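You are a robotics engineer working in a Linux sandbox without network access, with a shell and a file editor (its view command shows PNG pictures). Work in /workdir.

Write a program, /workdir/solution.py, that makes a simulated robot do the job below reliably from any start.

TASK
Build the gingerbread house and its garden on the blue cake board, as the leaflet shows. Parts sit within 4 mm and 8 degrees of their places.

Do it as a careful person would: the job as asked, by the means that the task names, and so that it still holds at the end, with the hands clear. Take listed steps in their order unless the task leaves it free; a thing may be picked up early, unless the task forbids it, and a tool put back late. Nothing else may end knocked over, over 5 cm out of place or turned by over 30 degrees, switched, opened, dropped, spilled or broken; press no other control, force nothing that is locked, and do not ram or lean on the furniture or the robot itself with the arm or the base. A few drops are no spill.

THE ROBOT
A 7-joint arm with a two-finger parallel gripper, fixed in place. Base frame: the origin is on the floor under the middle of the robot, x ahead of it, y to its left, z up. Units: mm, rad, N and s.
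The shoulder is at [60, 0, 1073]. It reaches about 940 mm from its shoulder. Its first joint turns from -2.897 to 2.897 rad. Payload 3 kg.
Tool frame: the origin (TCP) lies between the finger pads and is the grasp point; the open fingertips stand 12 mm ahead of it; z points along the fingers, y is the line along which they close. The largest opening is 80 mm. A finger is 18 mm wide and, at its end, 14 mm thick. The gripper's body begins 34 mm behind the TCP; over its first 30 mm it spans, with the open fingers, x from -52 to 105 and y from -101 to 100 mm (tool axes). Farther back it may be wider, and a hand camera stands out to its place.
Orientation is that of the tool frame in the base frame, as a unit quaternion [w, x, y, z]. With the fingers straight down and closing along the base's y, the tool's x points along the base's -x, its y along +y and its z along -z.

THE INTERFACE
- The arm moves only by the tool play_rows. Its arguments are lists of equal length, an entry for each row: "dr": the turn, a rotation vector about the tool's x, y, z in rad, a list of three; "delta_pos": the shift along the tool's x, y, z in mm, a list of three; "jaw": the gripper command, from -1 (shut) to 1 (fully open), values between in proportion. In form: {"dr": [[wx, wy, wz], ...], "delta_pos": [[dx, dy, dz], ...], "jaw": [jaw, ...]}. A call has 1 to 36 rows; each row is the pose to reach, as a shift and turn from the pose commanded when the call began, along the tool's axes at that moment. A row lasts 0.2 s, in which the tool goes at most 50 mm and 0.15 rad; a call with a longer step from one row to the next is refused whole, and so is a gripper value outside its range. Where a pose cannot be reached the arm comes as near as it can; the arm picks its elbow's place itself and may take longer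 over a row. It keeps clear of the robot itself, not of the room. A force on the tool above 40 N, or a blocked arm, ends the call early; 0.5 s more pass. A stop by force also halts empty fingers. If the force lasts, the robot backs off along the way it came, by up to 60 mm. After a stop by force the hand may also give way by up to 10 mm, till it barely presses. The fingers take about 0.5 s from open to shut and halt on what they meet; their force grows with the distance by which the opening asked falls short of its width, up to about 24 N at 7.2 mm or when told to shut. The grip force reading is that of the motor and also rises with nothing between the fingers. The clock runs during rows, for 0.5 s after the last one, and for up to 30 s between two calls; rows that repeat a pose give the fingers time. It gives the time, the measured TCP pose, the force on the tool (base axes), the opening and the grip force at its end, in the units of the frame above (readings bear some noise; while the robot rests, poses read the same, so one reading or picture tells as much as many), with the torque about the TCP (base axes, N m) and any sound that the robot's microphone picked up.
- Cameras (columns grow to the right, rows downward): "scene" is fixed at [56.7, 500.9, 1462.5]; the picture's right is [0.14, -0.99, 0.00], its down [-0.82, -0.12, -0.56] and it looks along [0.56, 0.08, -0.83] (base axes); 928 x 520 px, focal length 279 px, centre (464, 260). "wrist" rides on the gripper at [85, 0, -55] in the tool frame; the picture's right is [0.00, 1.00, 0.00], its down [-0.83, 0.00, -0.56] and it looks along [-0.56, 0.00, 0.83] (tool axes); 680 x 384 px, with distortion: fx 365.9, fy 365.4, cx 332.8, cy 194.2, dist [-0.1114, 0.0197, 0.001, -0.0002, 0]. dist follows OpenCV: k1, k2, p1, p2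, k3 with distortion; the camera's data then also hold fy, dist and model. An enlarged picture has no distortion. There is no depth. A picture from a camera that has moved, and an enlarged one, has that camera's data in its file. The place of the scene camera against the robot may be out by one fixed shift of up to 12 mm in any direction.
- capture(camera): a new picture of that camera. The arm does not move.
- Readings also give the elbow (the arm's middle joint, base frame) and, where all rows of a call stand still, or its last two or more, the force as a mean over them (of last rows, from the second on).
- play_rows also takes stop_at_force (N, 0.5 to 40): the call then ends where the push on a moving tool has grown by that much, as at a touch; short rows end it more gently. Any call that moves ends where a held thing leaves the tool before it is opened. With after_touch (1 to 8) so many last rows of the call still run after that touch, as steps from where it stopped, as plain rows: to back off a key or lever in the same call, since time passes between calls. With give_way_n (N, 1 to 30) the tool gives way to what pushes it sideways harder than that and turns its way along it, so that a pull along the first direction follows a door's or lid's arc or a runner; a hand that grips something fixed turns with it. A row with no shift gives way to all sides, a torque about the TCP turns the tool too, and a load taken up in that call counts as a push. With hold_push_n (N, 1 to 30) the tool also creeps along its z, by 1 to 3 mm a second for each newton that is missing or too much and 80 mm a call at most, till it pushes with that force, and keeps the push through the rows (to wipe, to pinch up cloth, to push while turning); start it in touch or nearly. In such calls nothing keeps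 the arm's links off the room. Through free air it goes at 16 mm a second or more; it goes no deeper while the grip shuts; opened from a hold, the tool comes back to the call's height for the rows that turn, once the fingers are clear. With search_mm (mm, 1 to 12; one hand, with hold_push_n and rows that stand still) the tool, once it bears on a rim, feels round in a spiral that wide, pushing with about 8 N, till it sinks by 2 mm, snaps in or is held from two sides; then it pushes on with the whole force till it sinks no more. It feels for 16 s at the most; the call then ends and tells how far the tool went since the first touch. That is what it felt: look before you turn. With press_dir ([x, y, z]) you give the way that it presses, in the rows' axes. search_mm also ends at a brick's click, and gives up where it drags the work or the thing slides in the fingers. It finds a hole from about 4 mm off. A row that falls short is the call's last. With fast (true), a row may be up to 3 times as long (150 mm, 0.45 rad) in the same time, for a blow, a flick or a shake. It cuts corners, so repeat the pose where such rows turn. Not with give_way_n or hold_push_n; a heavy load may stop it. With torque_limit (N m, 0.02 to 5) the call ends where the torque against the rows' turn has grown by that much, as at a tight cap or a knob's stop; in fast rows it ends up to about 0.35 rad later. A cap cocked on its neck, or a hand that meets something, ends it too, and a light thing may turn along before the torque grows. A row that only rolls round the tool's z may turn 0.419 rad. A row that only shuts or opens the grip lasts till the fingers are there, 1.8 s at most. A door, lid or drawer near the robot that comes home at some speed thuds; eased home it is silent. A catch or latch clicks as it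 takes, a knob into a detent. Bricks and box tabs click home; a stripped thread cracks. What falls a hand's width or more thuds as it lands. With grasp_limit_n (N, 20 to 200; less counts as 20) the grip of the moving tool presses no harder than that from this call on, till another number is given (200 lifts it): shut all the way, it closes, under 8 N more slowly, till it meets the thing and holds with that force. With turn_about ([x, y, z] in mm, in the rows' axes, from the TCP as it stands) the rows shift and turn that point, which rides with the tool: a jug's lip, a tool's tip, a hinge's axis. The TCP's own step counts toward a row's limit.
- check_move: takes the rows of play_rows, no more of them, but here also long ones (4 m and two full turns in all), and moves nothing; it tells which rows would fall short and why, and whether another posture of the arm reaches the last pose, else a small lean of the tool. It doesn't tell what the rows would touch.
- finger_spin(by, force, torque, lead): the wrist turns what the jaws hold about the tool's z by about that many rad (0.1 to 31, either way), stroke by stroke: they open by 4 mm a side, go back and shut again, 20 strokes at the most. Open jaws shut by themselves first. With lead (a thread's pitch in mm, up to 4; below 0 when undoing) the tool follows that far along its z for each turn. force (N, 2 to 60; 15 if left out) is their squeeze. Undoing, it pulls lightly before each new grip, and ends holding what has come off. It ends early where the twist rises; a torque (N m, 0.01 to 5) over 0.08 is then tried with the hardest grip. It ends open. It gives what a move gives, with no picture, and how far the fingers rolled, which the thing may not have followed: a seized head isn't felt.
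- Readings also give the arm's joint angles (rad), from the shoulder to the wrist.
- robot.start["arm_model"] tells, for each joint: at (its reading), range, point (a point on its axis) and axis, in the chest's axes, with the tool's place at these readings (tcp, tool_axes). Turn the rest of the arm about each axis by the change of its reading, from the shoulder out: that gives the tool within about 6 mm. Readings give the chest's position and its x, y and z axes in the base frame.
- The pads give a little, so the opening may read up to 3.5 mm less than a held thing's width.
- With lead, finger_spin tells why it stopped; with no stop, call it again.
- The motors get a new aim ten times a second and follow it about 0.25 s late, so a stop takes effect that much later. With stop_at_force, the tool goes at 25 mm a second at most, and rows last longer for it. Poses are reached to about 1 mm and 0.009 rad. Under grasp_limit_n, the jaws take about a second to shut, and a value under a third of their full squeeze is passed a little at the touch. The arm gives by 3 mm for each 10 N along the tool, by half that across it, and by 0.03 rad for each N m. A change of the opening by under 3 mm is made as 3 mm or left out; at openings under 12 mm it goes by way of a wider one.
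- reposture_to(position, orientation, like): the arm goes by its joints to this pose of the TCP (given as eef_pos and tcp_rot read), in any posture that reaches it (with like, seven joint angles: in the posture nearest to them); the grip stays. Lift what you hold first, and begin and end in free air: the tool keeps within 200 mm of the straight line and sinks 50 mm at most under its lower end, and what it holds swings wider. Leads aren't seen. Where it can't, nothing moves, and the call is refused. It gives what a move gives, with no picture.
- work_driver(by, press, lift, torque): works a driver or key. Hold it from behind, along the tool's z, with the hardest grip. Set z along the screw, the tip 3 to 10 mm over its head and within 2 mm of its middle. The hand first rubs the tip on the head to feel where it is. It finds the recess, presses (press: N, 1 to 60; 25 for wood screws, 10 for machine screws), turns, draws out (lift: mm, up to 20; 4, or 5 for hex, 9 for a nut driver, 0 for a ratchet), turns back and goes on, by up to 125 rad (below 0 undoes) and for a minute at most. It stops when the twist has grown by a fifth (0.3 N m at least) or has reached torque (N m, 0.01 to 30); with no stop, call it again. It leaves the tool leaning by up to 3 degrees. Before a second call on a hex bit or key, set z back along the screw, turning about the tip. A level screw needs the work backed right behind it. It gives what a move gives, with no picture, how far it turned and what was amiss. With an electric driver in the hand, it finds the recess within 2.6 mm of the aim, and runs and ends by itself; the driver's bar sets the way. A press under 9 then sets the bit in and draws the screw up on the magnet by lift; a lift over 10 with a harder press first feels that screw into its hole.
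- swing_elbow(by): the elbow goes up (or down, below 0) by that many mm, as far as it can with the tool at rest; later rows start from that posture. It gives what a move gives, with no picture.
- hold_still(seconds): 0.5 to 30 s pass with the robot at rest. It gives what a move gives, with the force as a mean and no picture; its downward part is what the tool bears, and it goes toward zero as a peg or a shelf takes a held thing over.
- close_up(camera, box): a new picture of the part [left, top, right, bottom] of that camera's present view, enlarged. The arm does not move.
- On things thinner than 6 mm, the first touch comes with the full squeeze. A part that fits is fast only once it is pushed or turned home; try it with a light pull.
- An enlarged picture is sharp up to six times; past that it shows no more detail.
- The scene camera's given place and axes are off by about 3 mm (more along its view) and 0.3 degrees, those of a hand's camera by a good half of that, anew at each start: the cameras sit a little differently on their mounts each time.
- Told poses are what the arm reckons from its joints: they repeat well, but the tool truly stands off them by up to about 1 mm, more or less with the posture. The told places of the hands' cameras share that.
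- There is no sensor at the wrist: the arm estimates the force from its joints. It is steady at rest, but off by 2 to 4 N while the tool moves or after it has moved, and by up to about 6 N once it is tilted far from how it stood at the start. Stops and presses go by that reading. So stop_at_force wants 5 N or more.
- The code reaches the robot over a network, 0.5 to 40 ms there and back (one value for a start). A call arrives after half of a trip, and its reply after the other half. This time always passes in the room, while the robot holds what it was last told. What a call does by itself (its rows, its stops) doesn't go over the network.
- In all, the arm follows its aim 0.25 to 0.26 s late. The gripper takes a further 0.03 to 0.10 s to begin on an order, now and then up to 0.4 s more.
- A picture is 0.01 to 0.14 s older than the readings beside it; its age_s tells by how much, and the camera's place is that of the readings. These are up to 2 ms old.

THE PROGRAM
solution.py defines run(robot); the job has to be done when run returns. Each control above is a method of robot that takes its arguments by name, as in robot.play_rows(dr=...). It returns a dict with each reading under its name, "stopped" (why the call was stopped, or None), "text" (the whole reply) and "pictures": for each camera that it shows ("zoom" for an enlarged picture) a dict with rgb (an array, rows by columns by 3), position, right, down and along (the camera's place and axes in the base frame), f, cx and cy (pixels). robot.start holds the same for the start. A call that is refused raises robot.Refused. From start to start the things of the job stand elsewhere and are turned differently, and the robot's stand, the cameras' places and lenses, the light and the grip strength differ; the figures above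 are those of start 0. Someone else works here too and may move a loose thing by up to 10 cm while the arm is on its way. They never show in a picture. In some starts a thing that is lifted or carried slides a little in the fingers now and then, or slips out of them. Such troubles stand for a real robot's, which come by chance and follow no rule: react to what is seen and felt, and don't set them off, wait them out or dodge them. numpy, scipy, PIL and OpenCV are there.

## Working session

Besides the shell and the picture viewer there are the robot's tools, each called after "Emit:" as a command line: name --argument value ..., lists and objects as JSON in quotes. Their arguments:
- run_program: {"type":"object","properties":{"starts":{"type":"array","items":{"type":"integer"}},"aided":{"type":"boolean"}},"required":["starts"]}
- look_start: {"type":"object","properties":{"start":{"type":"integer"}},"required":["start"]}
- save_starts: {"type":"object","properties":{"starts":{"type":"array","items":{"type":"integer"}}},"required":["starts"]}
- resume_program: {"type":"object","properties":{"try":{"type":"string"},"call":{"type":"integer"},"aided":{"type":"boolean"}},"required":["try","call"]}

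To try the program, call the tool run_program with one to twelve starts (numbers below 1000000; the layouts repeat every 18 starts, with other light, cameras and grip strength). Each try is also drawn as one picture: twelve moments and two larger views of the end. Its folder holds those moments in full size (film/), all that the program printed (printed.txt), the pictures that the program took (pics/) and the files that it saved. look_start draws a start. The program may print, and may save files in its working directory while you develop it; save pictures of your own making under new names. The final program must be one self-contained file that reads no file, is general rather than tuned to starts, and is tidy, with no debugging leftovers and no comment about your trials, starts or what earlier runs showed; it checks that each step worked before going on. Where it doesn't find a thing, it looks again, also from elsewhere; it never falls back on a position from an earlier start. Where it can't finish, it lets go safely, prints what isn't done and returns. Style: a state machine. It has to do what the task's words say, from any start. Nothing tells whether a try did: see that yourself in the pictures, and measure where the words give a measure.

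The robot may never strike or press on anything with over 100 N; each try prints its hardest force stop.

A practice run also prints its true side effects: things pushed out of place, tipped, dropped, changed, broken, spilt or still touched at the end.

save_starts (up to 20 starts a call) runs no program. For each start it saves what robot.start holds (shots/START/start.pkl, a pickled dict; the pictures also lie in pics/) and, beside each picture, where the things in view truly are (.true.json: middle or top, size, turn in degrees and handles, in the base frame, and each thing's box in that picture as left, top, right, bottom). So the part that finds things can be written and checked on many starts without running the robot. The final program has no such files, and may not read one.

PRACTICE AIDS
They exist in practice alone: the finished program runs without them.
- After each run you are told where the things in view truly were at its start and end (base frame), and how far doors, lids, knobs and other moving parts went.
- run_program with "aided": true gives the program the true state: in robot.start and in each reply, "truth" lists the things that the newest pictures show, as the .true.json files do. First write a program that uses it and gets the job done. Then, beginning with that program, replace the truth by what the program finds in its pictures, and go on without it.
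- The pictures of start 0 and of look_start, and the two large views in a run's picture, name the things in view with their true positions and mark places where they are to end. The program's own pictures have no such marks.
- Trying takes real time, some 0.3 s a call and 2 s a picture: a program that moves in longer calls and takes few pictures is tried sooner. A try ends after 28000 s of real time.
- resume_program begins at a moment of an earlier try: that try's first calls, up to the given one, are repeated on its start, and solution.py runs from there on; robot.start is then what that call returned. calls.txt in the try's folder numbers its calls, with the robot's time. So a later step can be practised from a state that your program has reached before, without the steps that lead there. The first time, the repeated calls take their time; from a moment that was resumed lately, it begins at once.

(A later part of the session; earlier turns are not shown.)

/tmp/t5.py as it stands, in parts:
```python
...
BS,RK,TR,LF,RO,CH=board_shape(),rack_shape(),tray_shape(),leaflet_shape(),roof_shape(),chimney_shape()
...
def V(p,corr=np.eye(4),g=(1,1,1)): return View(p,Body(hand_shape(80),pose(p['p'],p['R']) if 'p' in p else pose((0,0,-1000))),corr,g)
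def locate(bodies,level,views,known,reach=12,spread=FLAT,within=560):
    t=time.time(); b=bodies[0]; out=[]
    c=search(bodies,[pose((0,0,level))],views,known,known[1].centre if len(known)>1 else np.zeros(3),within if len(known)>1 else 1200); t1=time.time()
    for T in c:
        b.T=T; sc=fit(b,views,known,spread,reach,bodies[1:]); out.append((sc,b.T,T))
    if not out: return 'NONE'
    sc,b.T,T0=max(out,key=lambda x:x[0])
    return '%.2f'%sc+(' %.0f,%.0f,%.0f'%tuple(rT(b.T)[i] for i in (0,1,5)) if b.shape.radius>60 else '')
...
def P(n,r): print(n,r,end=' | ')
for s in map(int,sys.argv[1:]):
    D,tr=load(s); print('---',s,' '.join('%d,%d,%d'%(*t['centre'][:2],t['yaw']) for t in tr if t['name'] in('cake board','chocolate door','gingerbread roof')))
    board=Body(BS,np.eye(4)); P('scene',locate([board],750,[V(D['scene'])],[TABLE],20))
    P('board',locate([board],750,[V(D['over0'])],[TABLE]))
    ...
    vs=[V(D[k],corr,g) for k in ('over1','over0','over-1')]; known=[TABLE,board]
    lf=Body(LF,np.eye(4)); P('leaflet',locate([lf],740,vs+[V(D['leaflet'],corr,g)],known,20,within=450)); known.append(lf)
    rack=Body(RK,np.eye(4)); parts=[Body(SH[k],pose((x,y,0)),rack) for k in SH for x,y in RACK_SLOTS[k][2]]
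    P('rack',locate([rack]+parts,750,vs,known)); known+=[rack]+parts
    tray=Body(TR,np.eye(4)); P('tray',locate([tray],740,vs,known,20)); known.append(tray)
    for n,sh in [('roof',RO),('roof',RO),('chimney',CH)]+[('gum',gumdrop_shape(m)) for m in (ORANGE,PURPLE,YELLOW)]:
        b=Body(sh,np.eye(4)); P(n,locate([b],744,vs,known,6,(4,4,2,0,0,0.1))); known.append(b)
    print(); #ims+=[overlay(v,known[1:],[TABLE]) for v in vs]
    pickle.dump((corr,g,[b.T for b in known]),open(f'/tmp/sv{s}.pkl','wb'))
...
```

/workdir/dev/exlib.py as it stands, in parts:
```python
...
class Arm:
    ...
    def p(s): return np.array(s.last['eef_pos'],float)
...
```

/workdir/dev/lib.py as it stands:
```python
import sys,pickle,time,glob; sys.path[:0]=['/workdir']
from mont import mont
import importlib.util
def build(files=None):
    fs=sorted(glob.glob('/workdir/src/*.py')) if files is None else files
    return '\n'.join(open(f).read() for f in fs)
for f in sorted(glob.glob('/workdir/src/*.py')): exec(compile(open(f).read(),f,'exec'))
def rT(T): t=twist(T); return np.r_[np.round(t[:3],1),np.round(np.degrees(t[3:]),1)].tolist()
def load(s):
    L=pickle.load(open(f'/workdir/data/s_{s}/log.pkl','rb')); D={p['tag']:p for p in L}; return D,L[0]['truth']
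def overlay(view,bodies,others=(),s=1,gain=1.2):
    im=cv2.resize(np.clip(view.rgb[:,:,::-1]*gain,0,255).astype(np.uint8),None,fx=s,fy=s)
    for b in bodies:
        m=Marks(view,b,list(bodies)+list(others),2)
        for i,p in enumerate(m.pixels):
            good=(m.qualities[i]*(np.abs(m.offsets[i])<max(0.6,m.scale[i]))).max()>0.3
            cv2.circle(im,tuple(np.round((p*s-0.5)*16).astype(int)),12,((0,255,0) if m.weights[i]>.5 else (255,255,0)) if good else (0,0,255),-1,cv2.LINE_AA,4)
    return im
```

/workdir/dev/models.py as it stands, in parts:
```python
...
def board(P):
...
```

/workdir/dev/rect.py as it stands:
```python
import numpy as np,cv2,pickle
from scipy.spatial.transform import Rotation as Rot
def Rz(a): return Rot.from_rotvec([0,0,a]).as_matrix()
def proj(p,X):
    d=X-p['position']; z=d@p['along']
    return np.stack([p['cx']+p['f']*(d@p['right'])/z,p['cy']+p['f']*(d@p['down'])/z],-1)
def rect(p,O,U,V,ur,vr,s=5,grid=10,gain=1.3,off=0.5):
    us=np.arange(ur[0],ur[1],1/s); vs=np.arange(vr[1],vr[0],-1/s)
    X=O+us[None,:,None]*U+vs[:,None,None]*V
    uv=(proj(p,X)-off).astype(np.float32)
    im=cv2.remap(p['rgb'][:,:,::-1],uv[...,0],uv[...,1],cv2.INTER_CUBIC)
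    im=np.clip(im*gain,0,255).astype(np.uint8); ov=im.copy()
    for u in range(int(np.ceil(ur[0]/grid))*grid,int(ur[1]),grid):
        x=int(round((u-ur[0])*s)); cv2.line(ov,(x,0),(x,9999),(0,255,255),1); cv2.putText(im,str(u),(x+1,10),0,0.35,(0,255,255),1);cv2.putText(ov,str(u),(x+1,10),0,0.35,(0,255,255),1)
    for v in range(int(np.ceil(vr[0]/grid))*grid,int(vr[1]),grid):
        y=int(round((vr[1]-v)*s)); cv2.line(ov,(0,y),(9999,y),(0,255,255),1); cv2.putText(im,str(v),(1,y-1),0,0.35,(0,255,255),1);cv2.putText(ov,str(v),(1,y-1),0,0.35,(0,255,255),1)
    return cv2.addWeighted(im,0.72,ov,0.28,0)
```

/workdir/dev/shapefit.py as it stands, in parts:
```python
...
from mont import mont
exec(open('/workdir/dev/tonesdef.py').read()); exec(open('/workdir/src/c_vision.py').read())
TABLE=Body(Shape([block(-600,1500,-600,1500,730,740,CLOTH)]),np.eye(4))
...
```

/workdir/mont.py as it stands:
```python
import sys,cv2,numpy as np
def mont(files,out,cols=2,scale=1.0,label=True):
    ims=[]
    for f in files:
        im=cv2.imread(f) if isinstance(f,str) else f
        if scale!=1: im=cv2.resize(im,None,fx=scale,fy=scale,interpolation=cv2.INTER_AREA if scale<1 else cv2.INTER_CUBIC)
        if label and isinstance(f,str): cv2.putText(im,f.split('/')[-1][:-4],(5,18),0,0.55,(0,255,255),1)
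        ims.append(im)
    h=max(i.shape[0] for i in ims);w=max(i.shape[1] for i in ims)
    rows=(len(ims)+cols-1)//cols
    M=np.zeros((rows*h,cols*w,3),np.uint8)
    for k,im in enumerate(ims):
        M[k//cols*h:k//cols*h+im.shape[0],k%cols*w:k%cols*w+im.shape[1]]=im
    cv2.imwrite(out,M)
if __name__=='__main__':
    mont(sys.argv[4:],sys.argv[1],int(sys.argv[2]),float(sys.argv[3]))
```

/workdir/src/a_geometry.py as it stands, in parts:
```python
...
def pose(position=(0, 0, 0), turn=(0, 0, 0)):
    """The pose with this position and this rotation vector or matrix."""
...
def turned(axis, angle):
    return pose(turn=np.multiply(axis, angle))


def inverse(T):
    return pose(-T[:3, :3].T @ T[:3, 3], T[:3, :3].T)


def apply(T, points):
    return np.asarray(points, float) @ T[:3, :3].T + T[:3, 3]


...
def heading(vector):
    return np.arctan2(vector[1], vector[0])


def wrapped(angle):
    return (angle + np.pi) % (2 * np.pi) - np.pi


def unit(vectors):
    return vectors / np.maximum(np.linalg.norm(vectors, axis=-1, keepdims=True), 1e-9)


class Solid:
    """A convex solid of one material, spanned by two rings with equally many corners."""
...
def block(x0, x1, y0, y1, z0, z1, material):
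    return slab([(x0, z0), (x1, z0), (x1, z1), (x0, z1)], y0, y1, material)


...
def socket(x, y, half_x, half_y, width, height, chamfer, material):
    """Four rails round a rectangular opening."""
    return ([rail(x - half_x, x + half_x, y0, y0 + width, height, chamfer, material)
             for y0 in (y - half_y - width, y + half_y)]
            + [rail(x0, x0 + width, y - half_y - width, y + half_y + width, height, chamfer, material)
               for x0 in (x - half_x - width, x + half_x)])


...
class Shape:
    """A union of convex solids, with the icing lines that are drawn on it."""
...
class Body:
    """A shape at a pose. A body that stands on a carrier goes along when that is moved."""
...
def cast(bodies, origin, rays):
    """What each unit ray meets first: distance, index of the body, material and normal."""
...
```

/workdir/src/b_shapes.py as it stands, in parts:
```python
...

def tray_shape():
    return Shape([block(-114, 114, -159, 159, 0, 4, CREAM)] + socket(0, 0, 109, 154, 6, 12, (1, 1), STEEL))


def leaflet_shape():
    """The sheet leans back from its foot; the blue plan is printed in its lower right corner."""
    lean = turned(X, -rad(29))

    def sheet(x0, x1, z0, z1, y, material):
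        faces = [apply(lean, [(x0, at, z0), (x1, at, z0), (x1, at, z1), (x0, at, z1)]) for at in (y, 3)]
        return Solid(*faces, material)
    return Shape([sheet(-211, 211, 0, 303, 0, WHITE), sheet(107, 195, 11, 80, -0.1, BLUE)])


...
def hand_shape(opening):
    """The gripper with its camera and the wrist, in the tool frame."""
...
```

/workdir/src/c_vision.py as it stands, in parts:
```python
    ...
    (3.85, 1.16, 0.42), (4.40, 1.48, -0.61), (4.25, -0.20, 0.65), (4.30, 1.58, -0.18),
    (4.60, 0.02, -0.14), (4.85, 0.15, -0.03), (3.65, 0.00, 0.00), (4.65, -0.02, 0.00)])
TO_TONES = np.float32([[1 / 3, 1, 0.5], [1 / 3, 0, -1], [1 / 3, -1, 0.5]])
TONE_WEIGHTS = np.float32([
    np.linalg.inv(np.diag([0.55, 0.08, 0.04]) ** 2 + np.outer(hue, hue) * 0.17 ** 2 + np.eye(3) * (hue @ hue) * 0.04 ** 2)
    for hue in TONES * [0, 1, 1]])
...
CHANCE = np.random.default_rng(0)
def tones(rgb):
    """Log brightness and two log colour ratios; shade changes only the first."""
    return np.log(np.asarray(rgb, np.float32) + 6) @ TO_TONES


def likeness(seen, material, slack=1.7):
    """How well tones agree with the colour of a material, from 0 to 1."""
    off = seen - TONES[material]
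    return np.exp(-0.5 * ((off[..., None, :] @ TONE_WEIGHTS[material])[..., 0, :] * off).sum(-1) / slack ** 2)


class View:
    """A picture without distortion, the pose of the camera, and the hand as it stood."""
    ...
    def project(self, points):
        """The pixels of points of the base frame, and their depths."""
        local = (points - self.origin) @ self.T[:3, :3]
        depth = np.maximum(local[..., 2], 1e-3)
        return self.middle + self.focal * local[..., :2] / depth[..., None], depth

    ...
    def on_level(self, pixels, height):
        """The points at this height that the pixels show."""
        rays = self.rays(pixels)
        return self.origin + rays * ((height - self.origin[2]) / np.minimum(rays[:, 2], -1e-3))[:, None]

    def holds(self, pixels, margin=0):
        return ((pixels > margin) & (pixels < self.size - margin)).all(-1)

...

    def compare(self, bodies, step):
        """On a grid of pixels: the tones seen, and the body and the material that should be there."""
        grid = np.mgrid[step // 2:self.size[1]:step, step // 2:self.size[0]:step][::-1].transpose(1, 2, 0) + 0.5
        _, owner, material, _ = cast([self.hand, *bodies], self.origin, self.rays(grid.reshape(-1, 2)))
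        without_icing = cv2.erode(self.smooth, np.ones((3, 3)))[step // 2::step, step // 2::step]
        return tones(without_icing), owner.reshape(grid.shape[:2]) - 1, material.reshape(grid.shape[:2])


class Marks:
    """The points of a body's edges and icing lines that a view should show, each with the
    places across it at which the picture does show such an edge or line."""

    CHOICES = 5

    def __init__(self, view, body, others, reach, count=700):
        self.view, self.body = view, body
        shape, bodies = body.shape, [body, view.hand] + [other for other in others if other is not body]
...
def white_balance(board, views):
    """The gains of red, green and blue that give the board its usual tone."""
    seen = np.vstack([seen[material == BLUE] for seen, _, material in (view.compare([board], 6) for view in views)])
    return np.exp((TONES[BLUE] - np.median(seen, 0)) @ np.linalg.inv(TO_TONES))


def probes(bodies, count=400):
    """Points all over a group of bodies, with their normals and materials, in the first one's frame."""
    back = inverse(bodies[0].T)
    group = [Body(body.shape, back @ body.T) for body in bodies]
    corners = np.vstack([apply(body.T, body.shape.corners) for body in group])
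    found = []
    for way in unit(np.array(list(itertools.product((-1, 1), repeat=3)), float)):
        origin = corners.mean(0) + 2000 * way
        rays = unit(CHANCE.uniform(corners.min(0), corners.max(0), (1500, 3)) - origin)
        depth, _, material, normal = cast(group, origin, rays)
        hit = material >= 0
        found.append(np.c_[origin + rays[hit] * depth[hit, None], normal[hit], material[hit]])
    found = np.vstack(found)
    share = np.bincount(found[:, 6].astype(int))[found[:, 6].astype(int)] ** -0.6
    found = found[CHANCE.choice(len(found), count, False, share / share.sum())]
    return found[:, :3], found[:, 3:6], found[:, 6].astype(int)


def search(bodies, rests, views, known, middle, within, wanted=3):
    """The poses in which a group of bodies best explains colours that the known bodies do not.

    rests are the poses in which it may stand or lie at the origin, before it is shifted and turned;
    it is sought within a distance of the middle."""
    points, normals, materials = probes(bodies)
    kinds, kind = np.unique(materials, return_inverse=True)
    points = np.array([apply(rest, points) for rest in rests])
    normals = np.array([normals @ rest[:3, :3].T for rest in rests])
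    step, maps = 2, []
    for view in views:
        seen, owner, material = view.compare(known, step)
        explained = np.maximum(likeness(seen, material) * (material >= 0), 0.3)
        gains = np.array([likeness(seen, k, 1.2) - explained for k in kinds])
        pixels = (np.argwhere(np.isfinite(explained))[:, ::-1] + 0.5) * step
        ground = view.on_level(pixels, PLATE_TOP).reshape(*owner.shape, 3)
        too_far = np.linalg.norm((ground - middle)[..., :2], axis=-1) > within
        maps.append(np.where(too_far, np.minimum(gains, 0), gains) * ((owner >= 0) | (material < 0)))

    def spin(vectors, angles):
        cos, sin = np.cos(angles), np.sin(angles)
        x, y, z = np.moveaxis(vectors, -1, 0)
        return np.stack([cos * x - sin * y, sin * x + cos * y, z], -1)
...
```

```bash
cd /workdir; python3 - <<'E'
s=open('src/c_vision.py').read()
a=s.index("    def compare(self"); b=s.index("class Marks")
s=s[:a]+'''    def compare(self, bodies, step):
        """A grid of pixels, the tones seen there, and the material and the distance that should be there."""
        grid = np.mgrid[step // 2:self.size[1]:step, step // 2:self.size[0]:step][::-1].transpose(1, 2, 0) + 0.5
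        depth, _, material, _ = cast([self.hand, *bodies], self.origin, self.rays(grid.reshape(-1, 2)))
        without_icing = cv2.erode(self.smooth, np.ones((3, 3)))[step // 2::step, step // 2::step]
        return grid, tones(without_icing), material.reshape(grid.shape[:2]), depth.reshape(grid.shape[:2])


'''+s[b:]
s=s.replace("for seen, _, material in (view.compare([board], 6) for view in views)])","for _, seen, material, _ in (view.compare([board], 6) for view in views)])")
a=s.index("def probes(")
s=s[:a]+'''def probes(bodies, count=400):
    """Points all over a group of bodies, in the first one's frame, with the way they face and their material."""
    back = inverse(bodies[0].T)
    group = [Body(body.shape, back @ body.T) for body in bodies]
    corners = np.vstack([apply(body.T, body.shape.corners) for body in group])
    found = []
    for way in unit(np.array([way for way in itertools.product((-1, 0, 1), repeat=3) if any(way)], float)):
        origin = corners.mean(0) + 2000 * way
        rays = unit(CHANCE.uniform(corners.min(0), corners.max(0), (500, 3)) - origin)
        depth, _, material, normal = cast(group, origin, rays)
        hit = material >= 0
        found.append(np.c_[origin + rays[hit] * depth[hit, None], unit(normal[hit] + way), material[hit]])
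    found = np.vstack(found)
    materials = found[:, 6].astype(int)
    share = np.bincount(materials)[materials] ** -0.6
    chosen = CHANCE.choice(len(found), count, False, share / share.sum())
    return found[chosen, :3], found[chosen, 3:6], materials[chosen]


def spun(vectors, angles):
    cos, sin = np.cos(angles), np.sin(angles)
    x, y, z = np.moveaxis(vectors, -1, 0)
    return np.stack([cos * x - sin * y, sin * x + cos * y, z], -1)


def search(bodies, rests, views, known, middle, within, turn=np.pi, wanted=4):
    """The poses in which a group of bodies best explains colours that the known bodies do not.

    rests are the poses in which it may stand or lie at the origin. From one of them it is
    turned by up to turn, and shifted to within a distance of the middle."""
    points, ways, materials = probes(bodies)
    kinds, kind = np.unique(materials, return_inverse=True)
    points = np.array([apply(rest, points) for rest in rests])
    ways = np.array([ways @ rest[:3, :3].T for rest in rests])
    step, seeds, maps, tries = 2, 500, [], []
    for view in views:
        grid, seen, material, depth = view.compare(known, step)
        explained = np.maximum(likeness(seen, material) * (material >= 0), 0.25)
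        ground = view.on_level(grid.reshape(-1, 2), PLATE_TOP).reshape(seen.shape)
        near = np.linalg.norm((ground - middle)[..., :2], axis=-1) < within
        gains = np.array([np.minimum(likeness(seen, k, 1.3) - explained, near) for k in kinds])
        maps.append((gains, depth))
        # Each first try lays one probe on a pixel of its colour.
        for index in np.flatnonzero((gains > 0.3).any((1, 2)) & ((kinds != WHITE) | (len(kinds) == 1))):
            rest, angles = CHANCE.integers(len(rests), size=seeds), CHANCE.uniform(-turn, turn, seeds)
            offsets = spun(points[rest, CHANCE.choice(np.flatnonzero(kind == index), seeds)], angles)
            spots = view.on_level(CHANCE.choice(grid[gains[index] > 0.3], seeds), offsets[:, 2])
            tries.append(np.c_[(spots - offsets)[:, :2], angles, rest])
    if not tries:
        return []

    def scores(some):
        rest, angles = some[:, 3].astype(int), some[:, 2:3]
        spots, facing = spun(points[rest], angles) + some[:, None, :3] * [1, 1, 0], spun(ways[rest], angles)
        total = 0
        for view, (gains, depth) in zip(views, maps):
            pixels, distance = view.project(spots)[0], np.linalg.norm(view.origin - spots, axis=-1)
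            column, row = np.moveaxis(np.clip(pixels, 0, view.size - 2).astype(int) // step, -1, 0)
            shown = view.holds(pixels, 2) & (distance < depth[row, column] + 8)
            frontal = np.maximum((facing * (view.origin - spots)).sum(-1) / distance, 0) ** 2
            total = total + (shown * frontal * gains[kind, row, column]).mean(1)
        return total

    radius, leaders = bodies[0].shape.radius, []
    score, tries = np.concatenate([scores(some) for some in tries]), np.vstack(tries)
    for index in np.argsort(-score):
        x, y, angle, rest = (tries[leaders] - tries[index]).T
        if ((np.hypot(x, y) > radius / 2) | (np.abs(wrapped(angle)) > 0.6) | (rest != 0)).all():
            leaders.append(index)
        if len(leaders) == 3 * wanted:
            break
    tries = tries[leaders]
    for stride in np.geomspace(0.25, 0.015, 10):
        steps = CHANCE.normal(size=(len(tries), 24, 4)) * [radius, radius, 1.5, 0] * stride
        steps[:, 0] = 0
        near = tries[:, None] + steps
        score = scores(near.reshape(-1, 4)).reshape(len(tries), -1)
        tries, score = near[np.arange(len(tries)), score.argmax(1)], score.max(1)
    return [pose((x, y, 0), Z * angle) @ rests[int(rest)] for x, y, angle, rest in tries[np.argsort(-score)[:wanted]]]
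'''
open('src/c_vision.py','w').write(s)
s=open('/tmp/t5.py').read()
s=s.replace("within=560):","within=560,yaw=0,turn=np.pi):").replace("[pose((0,0,level))]","[pose((0,0,level),Z*yaw)]").replace("else 1200); t1","else 1200,turn); t1")
s=s.replace("within=450))","within=450,yaw=heading(board.centre-[60,0,0])-np.pi/2,turn=0.7))")
l="    tray=Body(TR,np.eye(4)); P('tray',locate([tray],740,vs,known,20)); known.append(tray)\n"
s=s.replace(l,'').replace("    print(); #ims",l+"    print(); #ims")
s=s.replace("print('---',s,","print('---',s) or (").replace("P('scene',","0 and P('scene',")
open('/tmp/t5.py','w').write(s)
E
export OMP_NUM_THREADS=1 OPENBLAS_NUM_THREADS=1; time (python3 /tmp/t5.py 0 1 2 3 4 5 6 7 8 > /tmp/a.txt & python3 /tmp/t5.py 9 10 11 12 13 14 15 16 17 > /tmp/b.txt; wait); cat /tmp/a.txt /tmp/b.txt | grep -v '^---' | sed 's/gum //g; s/board [^|]*|//' | cat -n
```

```text
     1	 leaflet 0.71 467,555,-42 | rack 0.62 86,447,-45 | roof 0.52 548,262,-43 | roof 0.52 627,188,-43 | chimney 0.64 | 0.92 | 0.94 | 0.88 | tray 0.64 533,166,-43 | 
     2	 leaflet 0.69 680,547,-43 | rack 0.67 301,445,-44 | roof 0.80 845,170,-52 | roof 0.80 777,256,-52 | chimney 0.71 | 0.94 | 0.94 | 0.88 | tray 0.51 748,164,-52 | 
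     3	 leaflet 0.66 598,508,-46 | rack 0.63 219,383,-48 | roof 0.57 715,218,-43 | roof 0.57 796,143,-43 | chimney 0.67 | 0.92 | 0.94 | 0.88 | tray 0.46 701,122,-43 | 
     4	 leaflet 0.74 587,496,-43 | rack 0.68 225,390,-44 | roof 0.73 704,196,-50 | roof 0.70 774,113,-50 | chimney 0.62 | 0.94 | 0.95 | 0.89 | tray 0.49 678,103,130 | 
     5	 leaflet 0.74 542,540,-45 | rack 0.67 144,470,-49 | roof 0.66 646,282,-43 | roof 0.63 725,207,-43 | chimney 0.67 | 0.94 | 0.92 | 0.93 | tray 0.54 631,186,-43 | 
     6	 leaflet 0.78 638,475,-44 | rack 0.70 228,378,-45 | roof 0.88 782,111,-48 | roof 0.89 709,193,-48 | chimney 0.60 | 0.94 | 0.94 | 0.94 | tray 0.43 686,99,132 | 
     7	 leaflet 0.70 623,622,-47 | rack 0.66 240,534,-42 | roof 0.68 705,344,-42 | roof 0.66 786,270,-42 | chimney 0.60 | 0.95 | 0.85 | 0.81 | tray 0.49 692,248,138 | 
     8	 leaflet 0.71 626,469,-45 | rack 0.60 207,395,-49 | roof 0.48 733,201,-49 | roof 0.51 804,118,-49 | chimney 0.64 | 0.91 | 0.89 | 0.92 | tray 0.59 709,108,-49 | 
     9	 leaflet 0.67 575,536,-44 | rack 0.66 208,425,-38 | roof 0.87 689,232,-51 | roof 0.83 758,146,-51 | chimney 0.69 | 0.94 | 0.94 | 0.92 | tray 0.48 661,140,129 | 
    10	 leaflet 0.76 712,391,-46 | rack 0.67 263,343,-45 | roof 0.88 770,32,-43 | roof 0.78 750,174,-44 | chimney 0.65 | 0.95 | 0.95 | 0.89 | tray 0.49 735,81,-44 | 
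    11	 leaflet 0.69 735,579,-43 | rack 0.68 305,511,-53 | roof 0.61 893,225,-46 | roof 0.58 817,304,-46 | chimney 0.70 | 0.86 | 0.93 | 0.85 | tray 0.40 799,210,133 | 
    12	 leaflet 0.69 687,559,-45 | rack 0.68 295,451,-40 | roof 0.81 874,219,-47 | roof 0.74 799,298,-47 | chimney 0.79 | 0.94 | 0.95 | 0.94 | tray 0.38 779,205,-47 | 
    13	 leaflet 0.66 614,553,-48 | rack 0.67 147,522,-47 | roof 0.67 714,268,-44 | roof 0.67 636,344,-44 | chimney 0.68 | 0.93 | 0.94 | 0.78 | tray 0.35 520,146,136 | 
    14	 leaflet 0.65 590,489,-47 | rack 0.65 263,343,-45 | roof 0.79 819,93,-47 | roof 0.75 744,174,-47 | chimney 0.71 | 0.95 | 0.95 | 0.94 | tray 0.47 724,81,133 | 
    15	 leaflet 0.73 620,556,-45 | rack 0.69 183,488,-46 | roof 0.93 676,315,-46 | roof 0.90 752,237,-46 | chimney 0.58 | 0.94 | 0.92 | 0.92 | tray 0.51 656,221,134 | 
    16	 leaflet 0.66 551,660,-44 | rack 0.64 188,558,-46 | roof 0.57 689,378,-43 | roof 0.56 769,304,-43 | chimney 0.69 | 0.89 | 0.94 | 0.86 | tray 0.57 676,282,-43 | 
    17	 leaflet 0.70 589,573,-47 | rack 0.68 185,493,-44 | roof 0.79 772,231,-46 | roof 0.78 696,310,-46 | chimney 0.77 | 0.93 | 0.94 | 0.93 | tray 0.52 677,215,-46 | 
    18	 leaflet 0.66 630,545,-44 | rack 0.67 224,460,-45 | roof 0.69 794,178,-50 | roof 0.71 723,262,-50 | chimney 0.66 | 0.94 | 0.94 | 0.84 | tray 0.64 697,169,-50 | 
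real	3m25.626s
user	6m37.442s
sys	0m5.392s
```

```bash
cd /workdir; cat > /tmp/t6.py <<'E'
import sys; sys.path[:0]=['/workdir/dev']
from lib import *
from rect import rect
def V(p,corr=np.eye(4),g=(1,1,1)): return View(p,Body(hand_shape(80),pose(p['p'],p['R'])),corr,g)
ims=[]
for s,tag in ((12,'over-1'),(14,'over-1'),(14,'tray0'),(5,'tray0'),(5,'over0')):
    D,tr=load(s); corr,g,Ts=pickle.load(open(f'/tmp/sv{s}.pkl','rb')); v=V(D[tag],corr,g); T=Ts[-1]
    if s==12: T=pose((620,250,740),Z*rad(-44))
    if T[0,0]<0: T=T@turned(Z,np.pi)
    q=dict(D[tag],position=v.T[:3,3],right=v.T[:3,0],down=v.T[:3,1],along=v.T[:3,2]); print(s,tag,apply(inverse(T),v.origin).round())
    ims.append(rect(q,apply(T,[0,0,12]),T[:3,0],T[:3,1],(-135,135),(-180,180),s=1.5,grid=20))
mont(ims,'m.png',5,1)
E
python3 /tmp/t6.py
```

```text
12 over-1 [ -20. -177.  414.]
14 over-1 [ -38. -191.  415.]
14 tray0 [ -59. -143.  290.]
5 tray0 [ -91. -133.  294.]
5 over0 [-311. -125.  417.]
```

View /workdir/m.png

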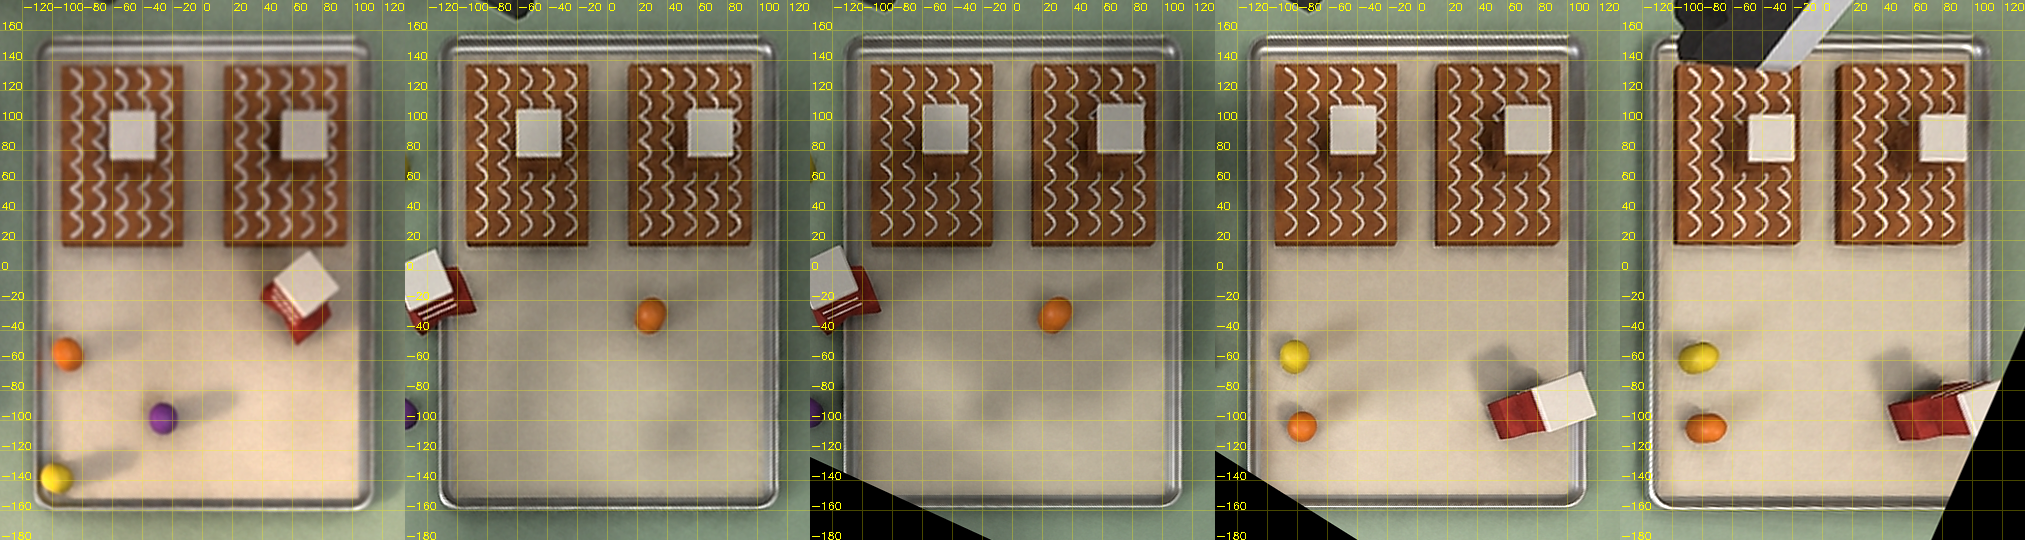

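```bash
cd /workdir; sed -i 's/block(-114, 114, -159, 159, 0, 4, CREAM)\] + socket(0, 0, 109, 154, 6, 12, (1, 1), STEEL)/block(-106, 106, -151, 151, 0, 4, CREAM)] + socket(0, 0, 104.5, 149.5, 7.5, 12, (2, 2), STEEL)/' src/b_shapes.py; sed -i 's/np.diag(\[0.55, 0.08, 0.04\])/np.diag([0.55, 0.1, 0.04])/; s/(4.85, 0.15, -0.03)/(4.85, 0.17, -0.03)/' src/c_vision.py
export OMP_NUM_THREADS=1 OPENBLAS_NUM_THREADS=1; python3 /tmp/t5.py 12 10 5 > /tmp/a.txt & python3 /tmp/t5.py 11 2 0 > /tmp/b.txt; wait; cat /tmp/a.txt /tmp/b.txt | grep -v '^---' | sed 's/gum //g; s/board [^|]*|//'
```

```text
 leaflet 0.66 614,553,-48 | rack 0.69 147,522,-47 | roof 0.68 714,268,-44 | roof 0.67 636,344,-44 | chimney 0.69 | 0.93 | 0.94 | 0.78 | tray 0.41 618,247,136 | 
 leaflet 0.69 735,579,-43 | rack 0.69 305,511,-53 | roof 0.63 893,225,-46 | roof 0.59 817,304,-46 | chimney 0.71 | 0.88 | 0.93 | 0.87 | tray 0.49 797,207,-46 | 
 leaflet 0.78 638,475,-44 | rack 0.71 228,378,-45 | roof 0.89 709,193,-48 | roof 0.88 782,111,-48 | chimney 0.60 | 0.94 | 0.94 | 0.94 | tray 0.49 685,98,132 | 
 leaflet 0.70 687,560,-45 | rack 0.69 295,451,-40 | roof 0.82 874,219,-47 | roof 0.74 799,299,-47 | chimney 0.79 | 0.94 | 0.95 | 0.94 | tray 0.45 779,202,134 | 
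 leaflet 0.67 598,508,-46 | rack 0.64 219,383,-48 | roof 0.57 715,218,-43 | roof 0.58 796,143,-43 | chimney 0.67 | 0.93 | 0.94 | 0.88 | tray 0.41 698,123,-43 | 
 leaflet 0.71 467,555,-42 | rack 0.64 86,447,-45 | roof 0.53 627,188,-43 | roof 0.53 548,262,-43 | chimney 0.65 | 0.92 | 0.94 | 0.87 | tray 0.35 470,104,-43 | 
```

```bash
cd /workdir; cat > /tmp/t7.py <<'E'
import sys; sys.path[:0]=['/workdir/dev']
from lib import *
def V(p,corr=np.eye(4),g=(1,1,1)): return View(p,Body(hand_shape(80),pose(p['p'],p['R'])),corr,g)
def tray(hx,hy,w,h,ci,cd): return Shape([block(-hx+w-1,hx-w+1,-hy+w-1,hy-w+1,0,4,CREAM)]+socket(0,0,hx-w,hy-w,w,h,(ci,cd),STEEL))
S=[]
for s in (1,3,5,8,13,14,16,17):
    D,tr=load(s); corr,g,Ts=pickle.load(open(f'/tmp/sv{s}.pkl','rb')); S.append(([V(D[t],corr,g) for t in ('over-1','tray0','over0')],Ts[-1]))
def ev(P):
    sh=tray(*P); out=[]
    for vs,T in S:
        b=Body(sh,T); out.append(fit(b,vs,[TABLE],(3,3,0,0,0,.02),4))
    return np.mean(out)
P=np.array([112,157,7.5,12,2,2.]); best=ev(P); print(best)
for st in (1.5,0.8):
  for i in range(6):
    for d in (st,-st):
        while True:
            Q=P.copy(); Q[i]+=d
            if Q[4]<0.4 or Q[5]<0.4 or Q[4]>Q[2]/2-.3: break
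            e=ev(Q)
            if e>best+0.003: P,best=Q,e
            else: break
  print(P,best)
sh=tray(*P); ims=[]
for vs,T in S[2:6]:
    b=Body(sh,T); fit(b,vs,[TABLE],(3,3,0,0,0,.02),4); ims.append(overlay(vs[1],[b],[TABLE],1.4))
mont(ims,'m.png',2,1)
E
OMP_NUM_THREADS=1 python3 /tmp/t7.py
```

```text
0.4921227558333221
[115.  157.    6.   10.5   0.5   2. ] 0.5833469541714361
[115.  157.    6.   10.5   1.3   2. ] 0.5958569810702603
```

View /workdir/m.png

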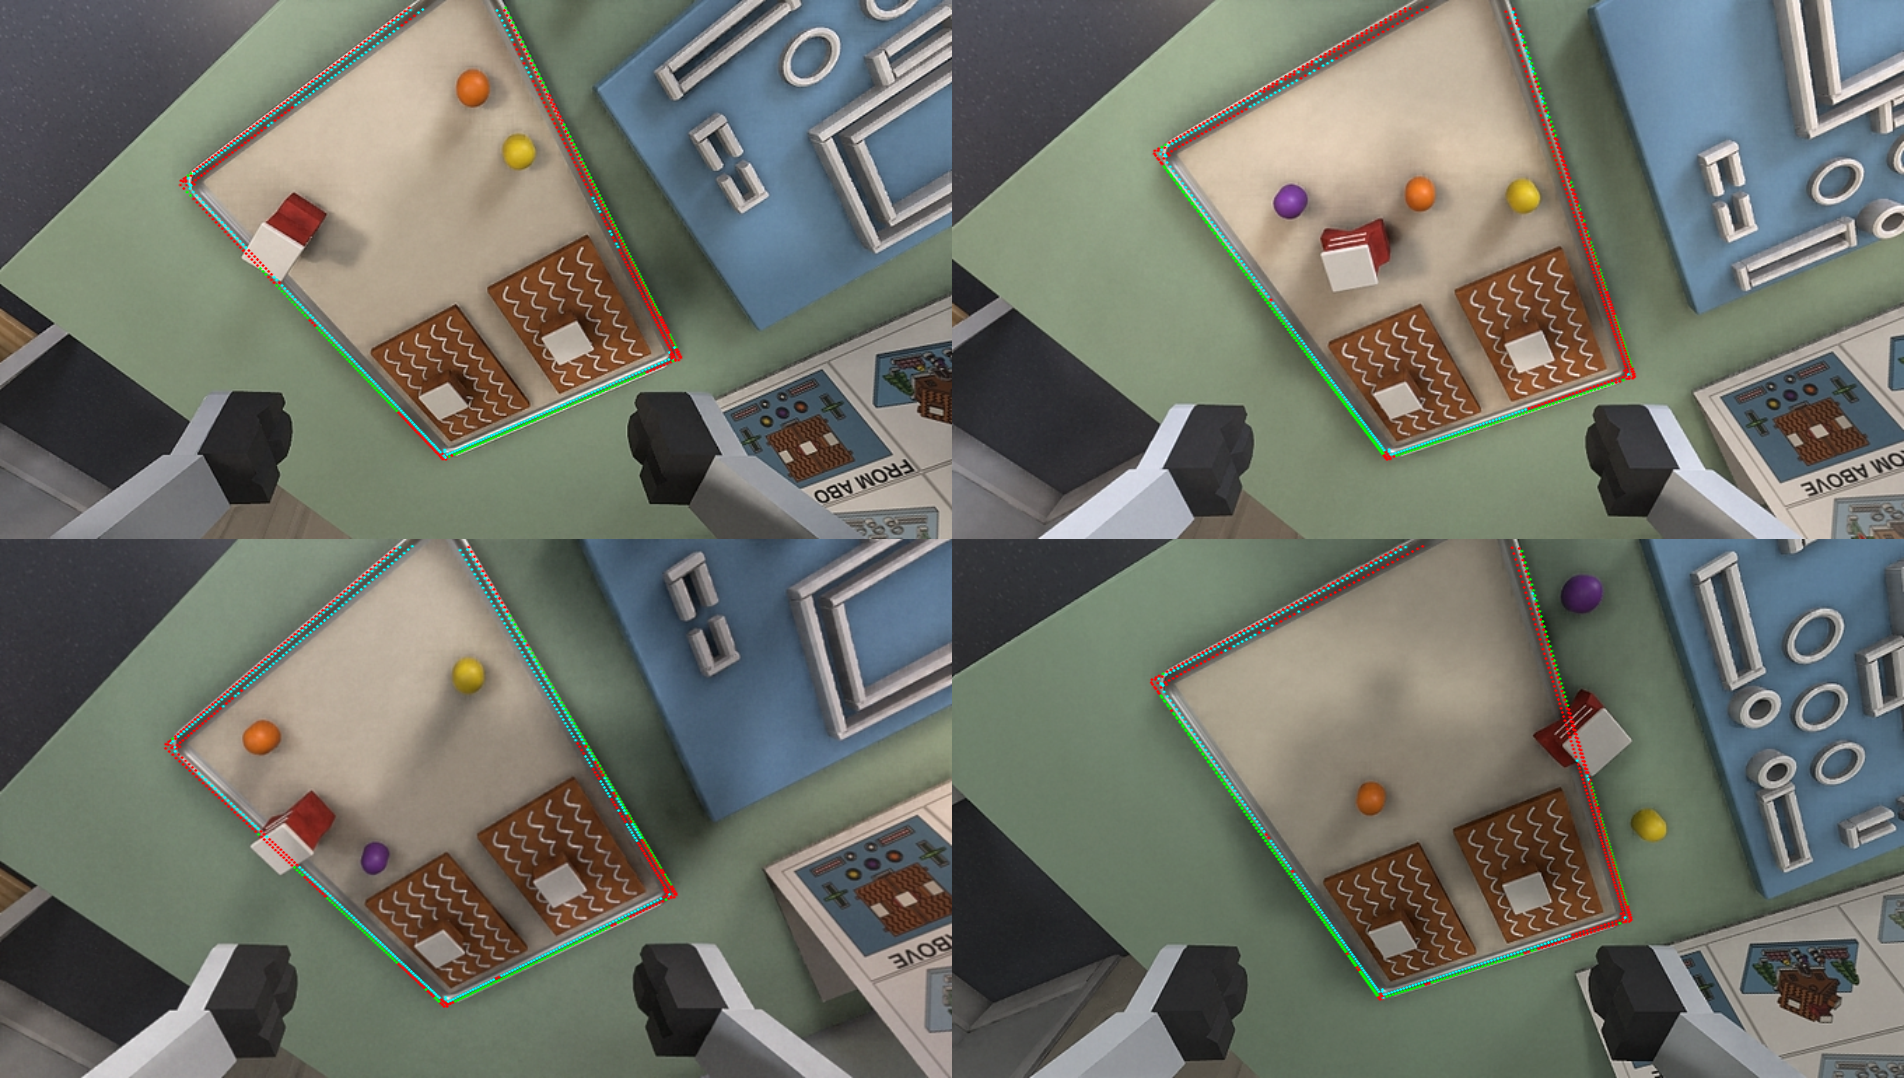

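```bash
cd /workdir; python3 - <<'E'
s=open('src/b_shapes.py').read()
a=s.index("def tray_shape"); b=s.index("def leaflet_shape")
s=s[:a]+'''def tray_shape():
    rim = [(0, 0), (2, 0), (8, 9.5), (6.5, 12), (3, 12), (0, 4)]
    mitres = [[(x * (104.5 + out), y * (149 + out), z) for out, z in rim]
              for x, y in ((1, 1), (-1, 1), (-1, -1), (1, -1), (1, 1))]
    return Shape([block(-105, 105, -149.5, 149.5, 0, 4, CREAM)]
                 + [Solid(a, b, STEEL) for a, b in zip(mitres, mitres[1:])])


'''+s[b:]
open('src/b_shapes.py','w').write(s)
s=open('src/c_vision.py').read()
s=s.replace('''    return [pose((x, y, 0), Z * angle) @ rests[int(rest)] for x, y, angle, rest in tries[np.argsort(-score)[:wanted]]]
''','''    merits = 1 - 0.5 * (score.max() - score) / max(score.max(), 0.02)
    return [(merit, pose((x, y, 0), Z * angle) @ rests[int(rest)])
            for merit, (x, y, angle, rest) in sorted(zip(merits, tries), key=lambda pair: -pair[0])[:wanted]]
''')
open('src/c_vision.py','w').write(s)
s=open('/tmp/t5.py').read()
s=s.replace("for T in c:","for me,T in c:").replace("out.append((sc,b.T,T))","out.append((sc*me,b.T,T))")
open('/tmp/t5.py','w').write(s)
E
export OMP_NUM_THREADS=1 OPENBLAS_NUM_THREADS=1; python3 /tmp/t5.py 12 10 5 > /tmp/a.txt & python3 /tmp/t5.py 11 2 0 > /tmp/b.txt; wait; cat /tmp/a.txt /tmp/b.txt | grep -v '^---' | sed 's/gum //g; s/board [^|]*|//'; python3 - <<'E'
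import pickle; s=pickle.load(open('/workdir/shots/0/start.pkl','rb')); print(s['arm_model']); print([k for k in s])
E
```

```text
 leaflet 0.66 614,553,-48 | rack 0.69 147,522,-47 | roof 0.67 636,344,-44 | roof 0.68 714,268,-44 | chimney 0.69 | 0.93 | 0.93 | 0.78 | tray 0.48 616,248,136 | 
 leaflet 0.69 735,579,-43 | rack 0.69 305,511,-53 | roof 0.63 893,225,-46 | roof 0.59 817,304,-46 | chimney 0.71 | 0.88 | 0.93 | 0.87 | tray 0.54 794,210,134 | 
 leaflet 0.77 638,475,-44 | rack 0.71 228,378,-45 | roof 0.88 709,193,-48 | roof 0.89 782,111,-48 | chimney 0.60 | 0.94 | 0.94 | 0.93 | tray 0.52 684,100,-48 | 
 leaflet 0.70 687,560,-45 | rack 0.69 295,451,-40 | roof 0.82 874,219,-47 | roof 0.74 799,299,-47 | chimney 0.79 | 0.94 | 0.95 | 0.94 | tray 0.51 776,204,-46 | 
 leaflet 0.67 598,508,-46 | rack 0.64 219,383,-48 | roof 0.31 705,206,-43 | roof 0.58 796,143,-43 | chimney 0.67 | 0.92 | 0.94 | 0.88 | tray 0.45 697,121,-43 | 
 leaflet 0.71 467,555,-42 | rack 0.63 86,447,-45 | roof 0.53 548,262,-43 | roof 0.53 627,188,-43 | chimney 0.64 | 0.92 | 0.94 | 0.87 | tray 0.56 534,170,137 | 
{'at': [1.34547, -0.49253, 0.47543, 2.56075, 0.25464, 1.04161, 1.63904], 'range': [[-2.86234, 2.86234], [-1.72788, 1.72788], [-2.86234, 2.86234], [0.10472, 3.03687], [-2.86234, 2.86234], [-0.57596, 3.12414], [-3.64774, 2.07694]], 'point': [[60.0, 0.0, 0.0], [60.0, 0.0, 0.0], [26.6, -145.6, 278.4], [4.2, -74.2, 313.1], [-42.4, 295.1, 187.7], [-42.4, 295.1, 187.7], [-48.6, 382.7, 80.6]], 'axis': [[0.0, 0.0, 1.0], [-0.9747, 0.2235, 0.0], [-0.1057, -0.4609, 0.8811], [-0.9567, -0.1944, -0.2164], [-0.0604, 0.8604, -0.506], [-0.9976, -0.0695, 0.0008], [-0.0007, -0.0014, -1.0]], 'slides': [False, False, False, False, False, False, False], 'tcp': [-48.7, 382.5, -19.4], 'tool_axes': [[-1.0, -0.0014, 0.0007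], [-0.0014, 1.0, -0.0014], [-0.0007, -0.0014, -1.0]]}
['stopped', 'text', 'time_s', 'eef_pos', 'tcp_rot', 'force', 'torque', 'width', 'grasp_force', 'joint angles', 'elbow', 'chest position', 'chest axes', 'pictures', 'arm_model']
```

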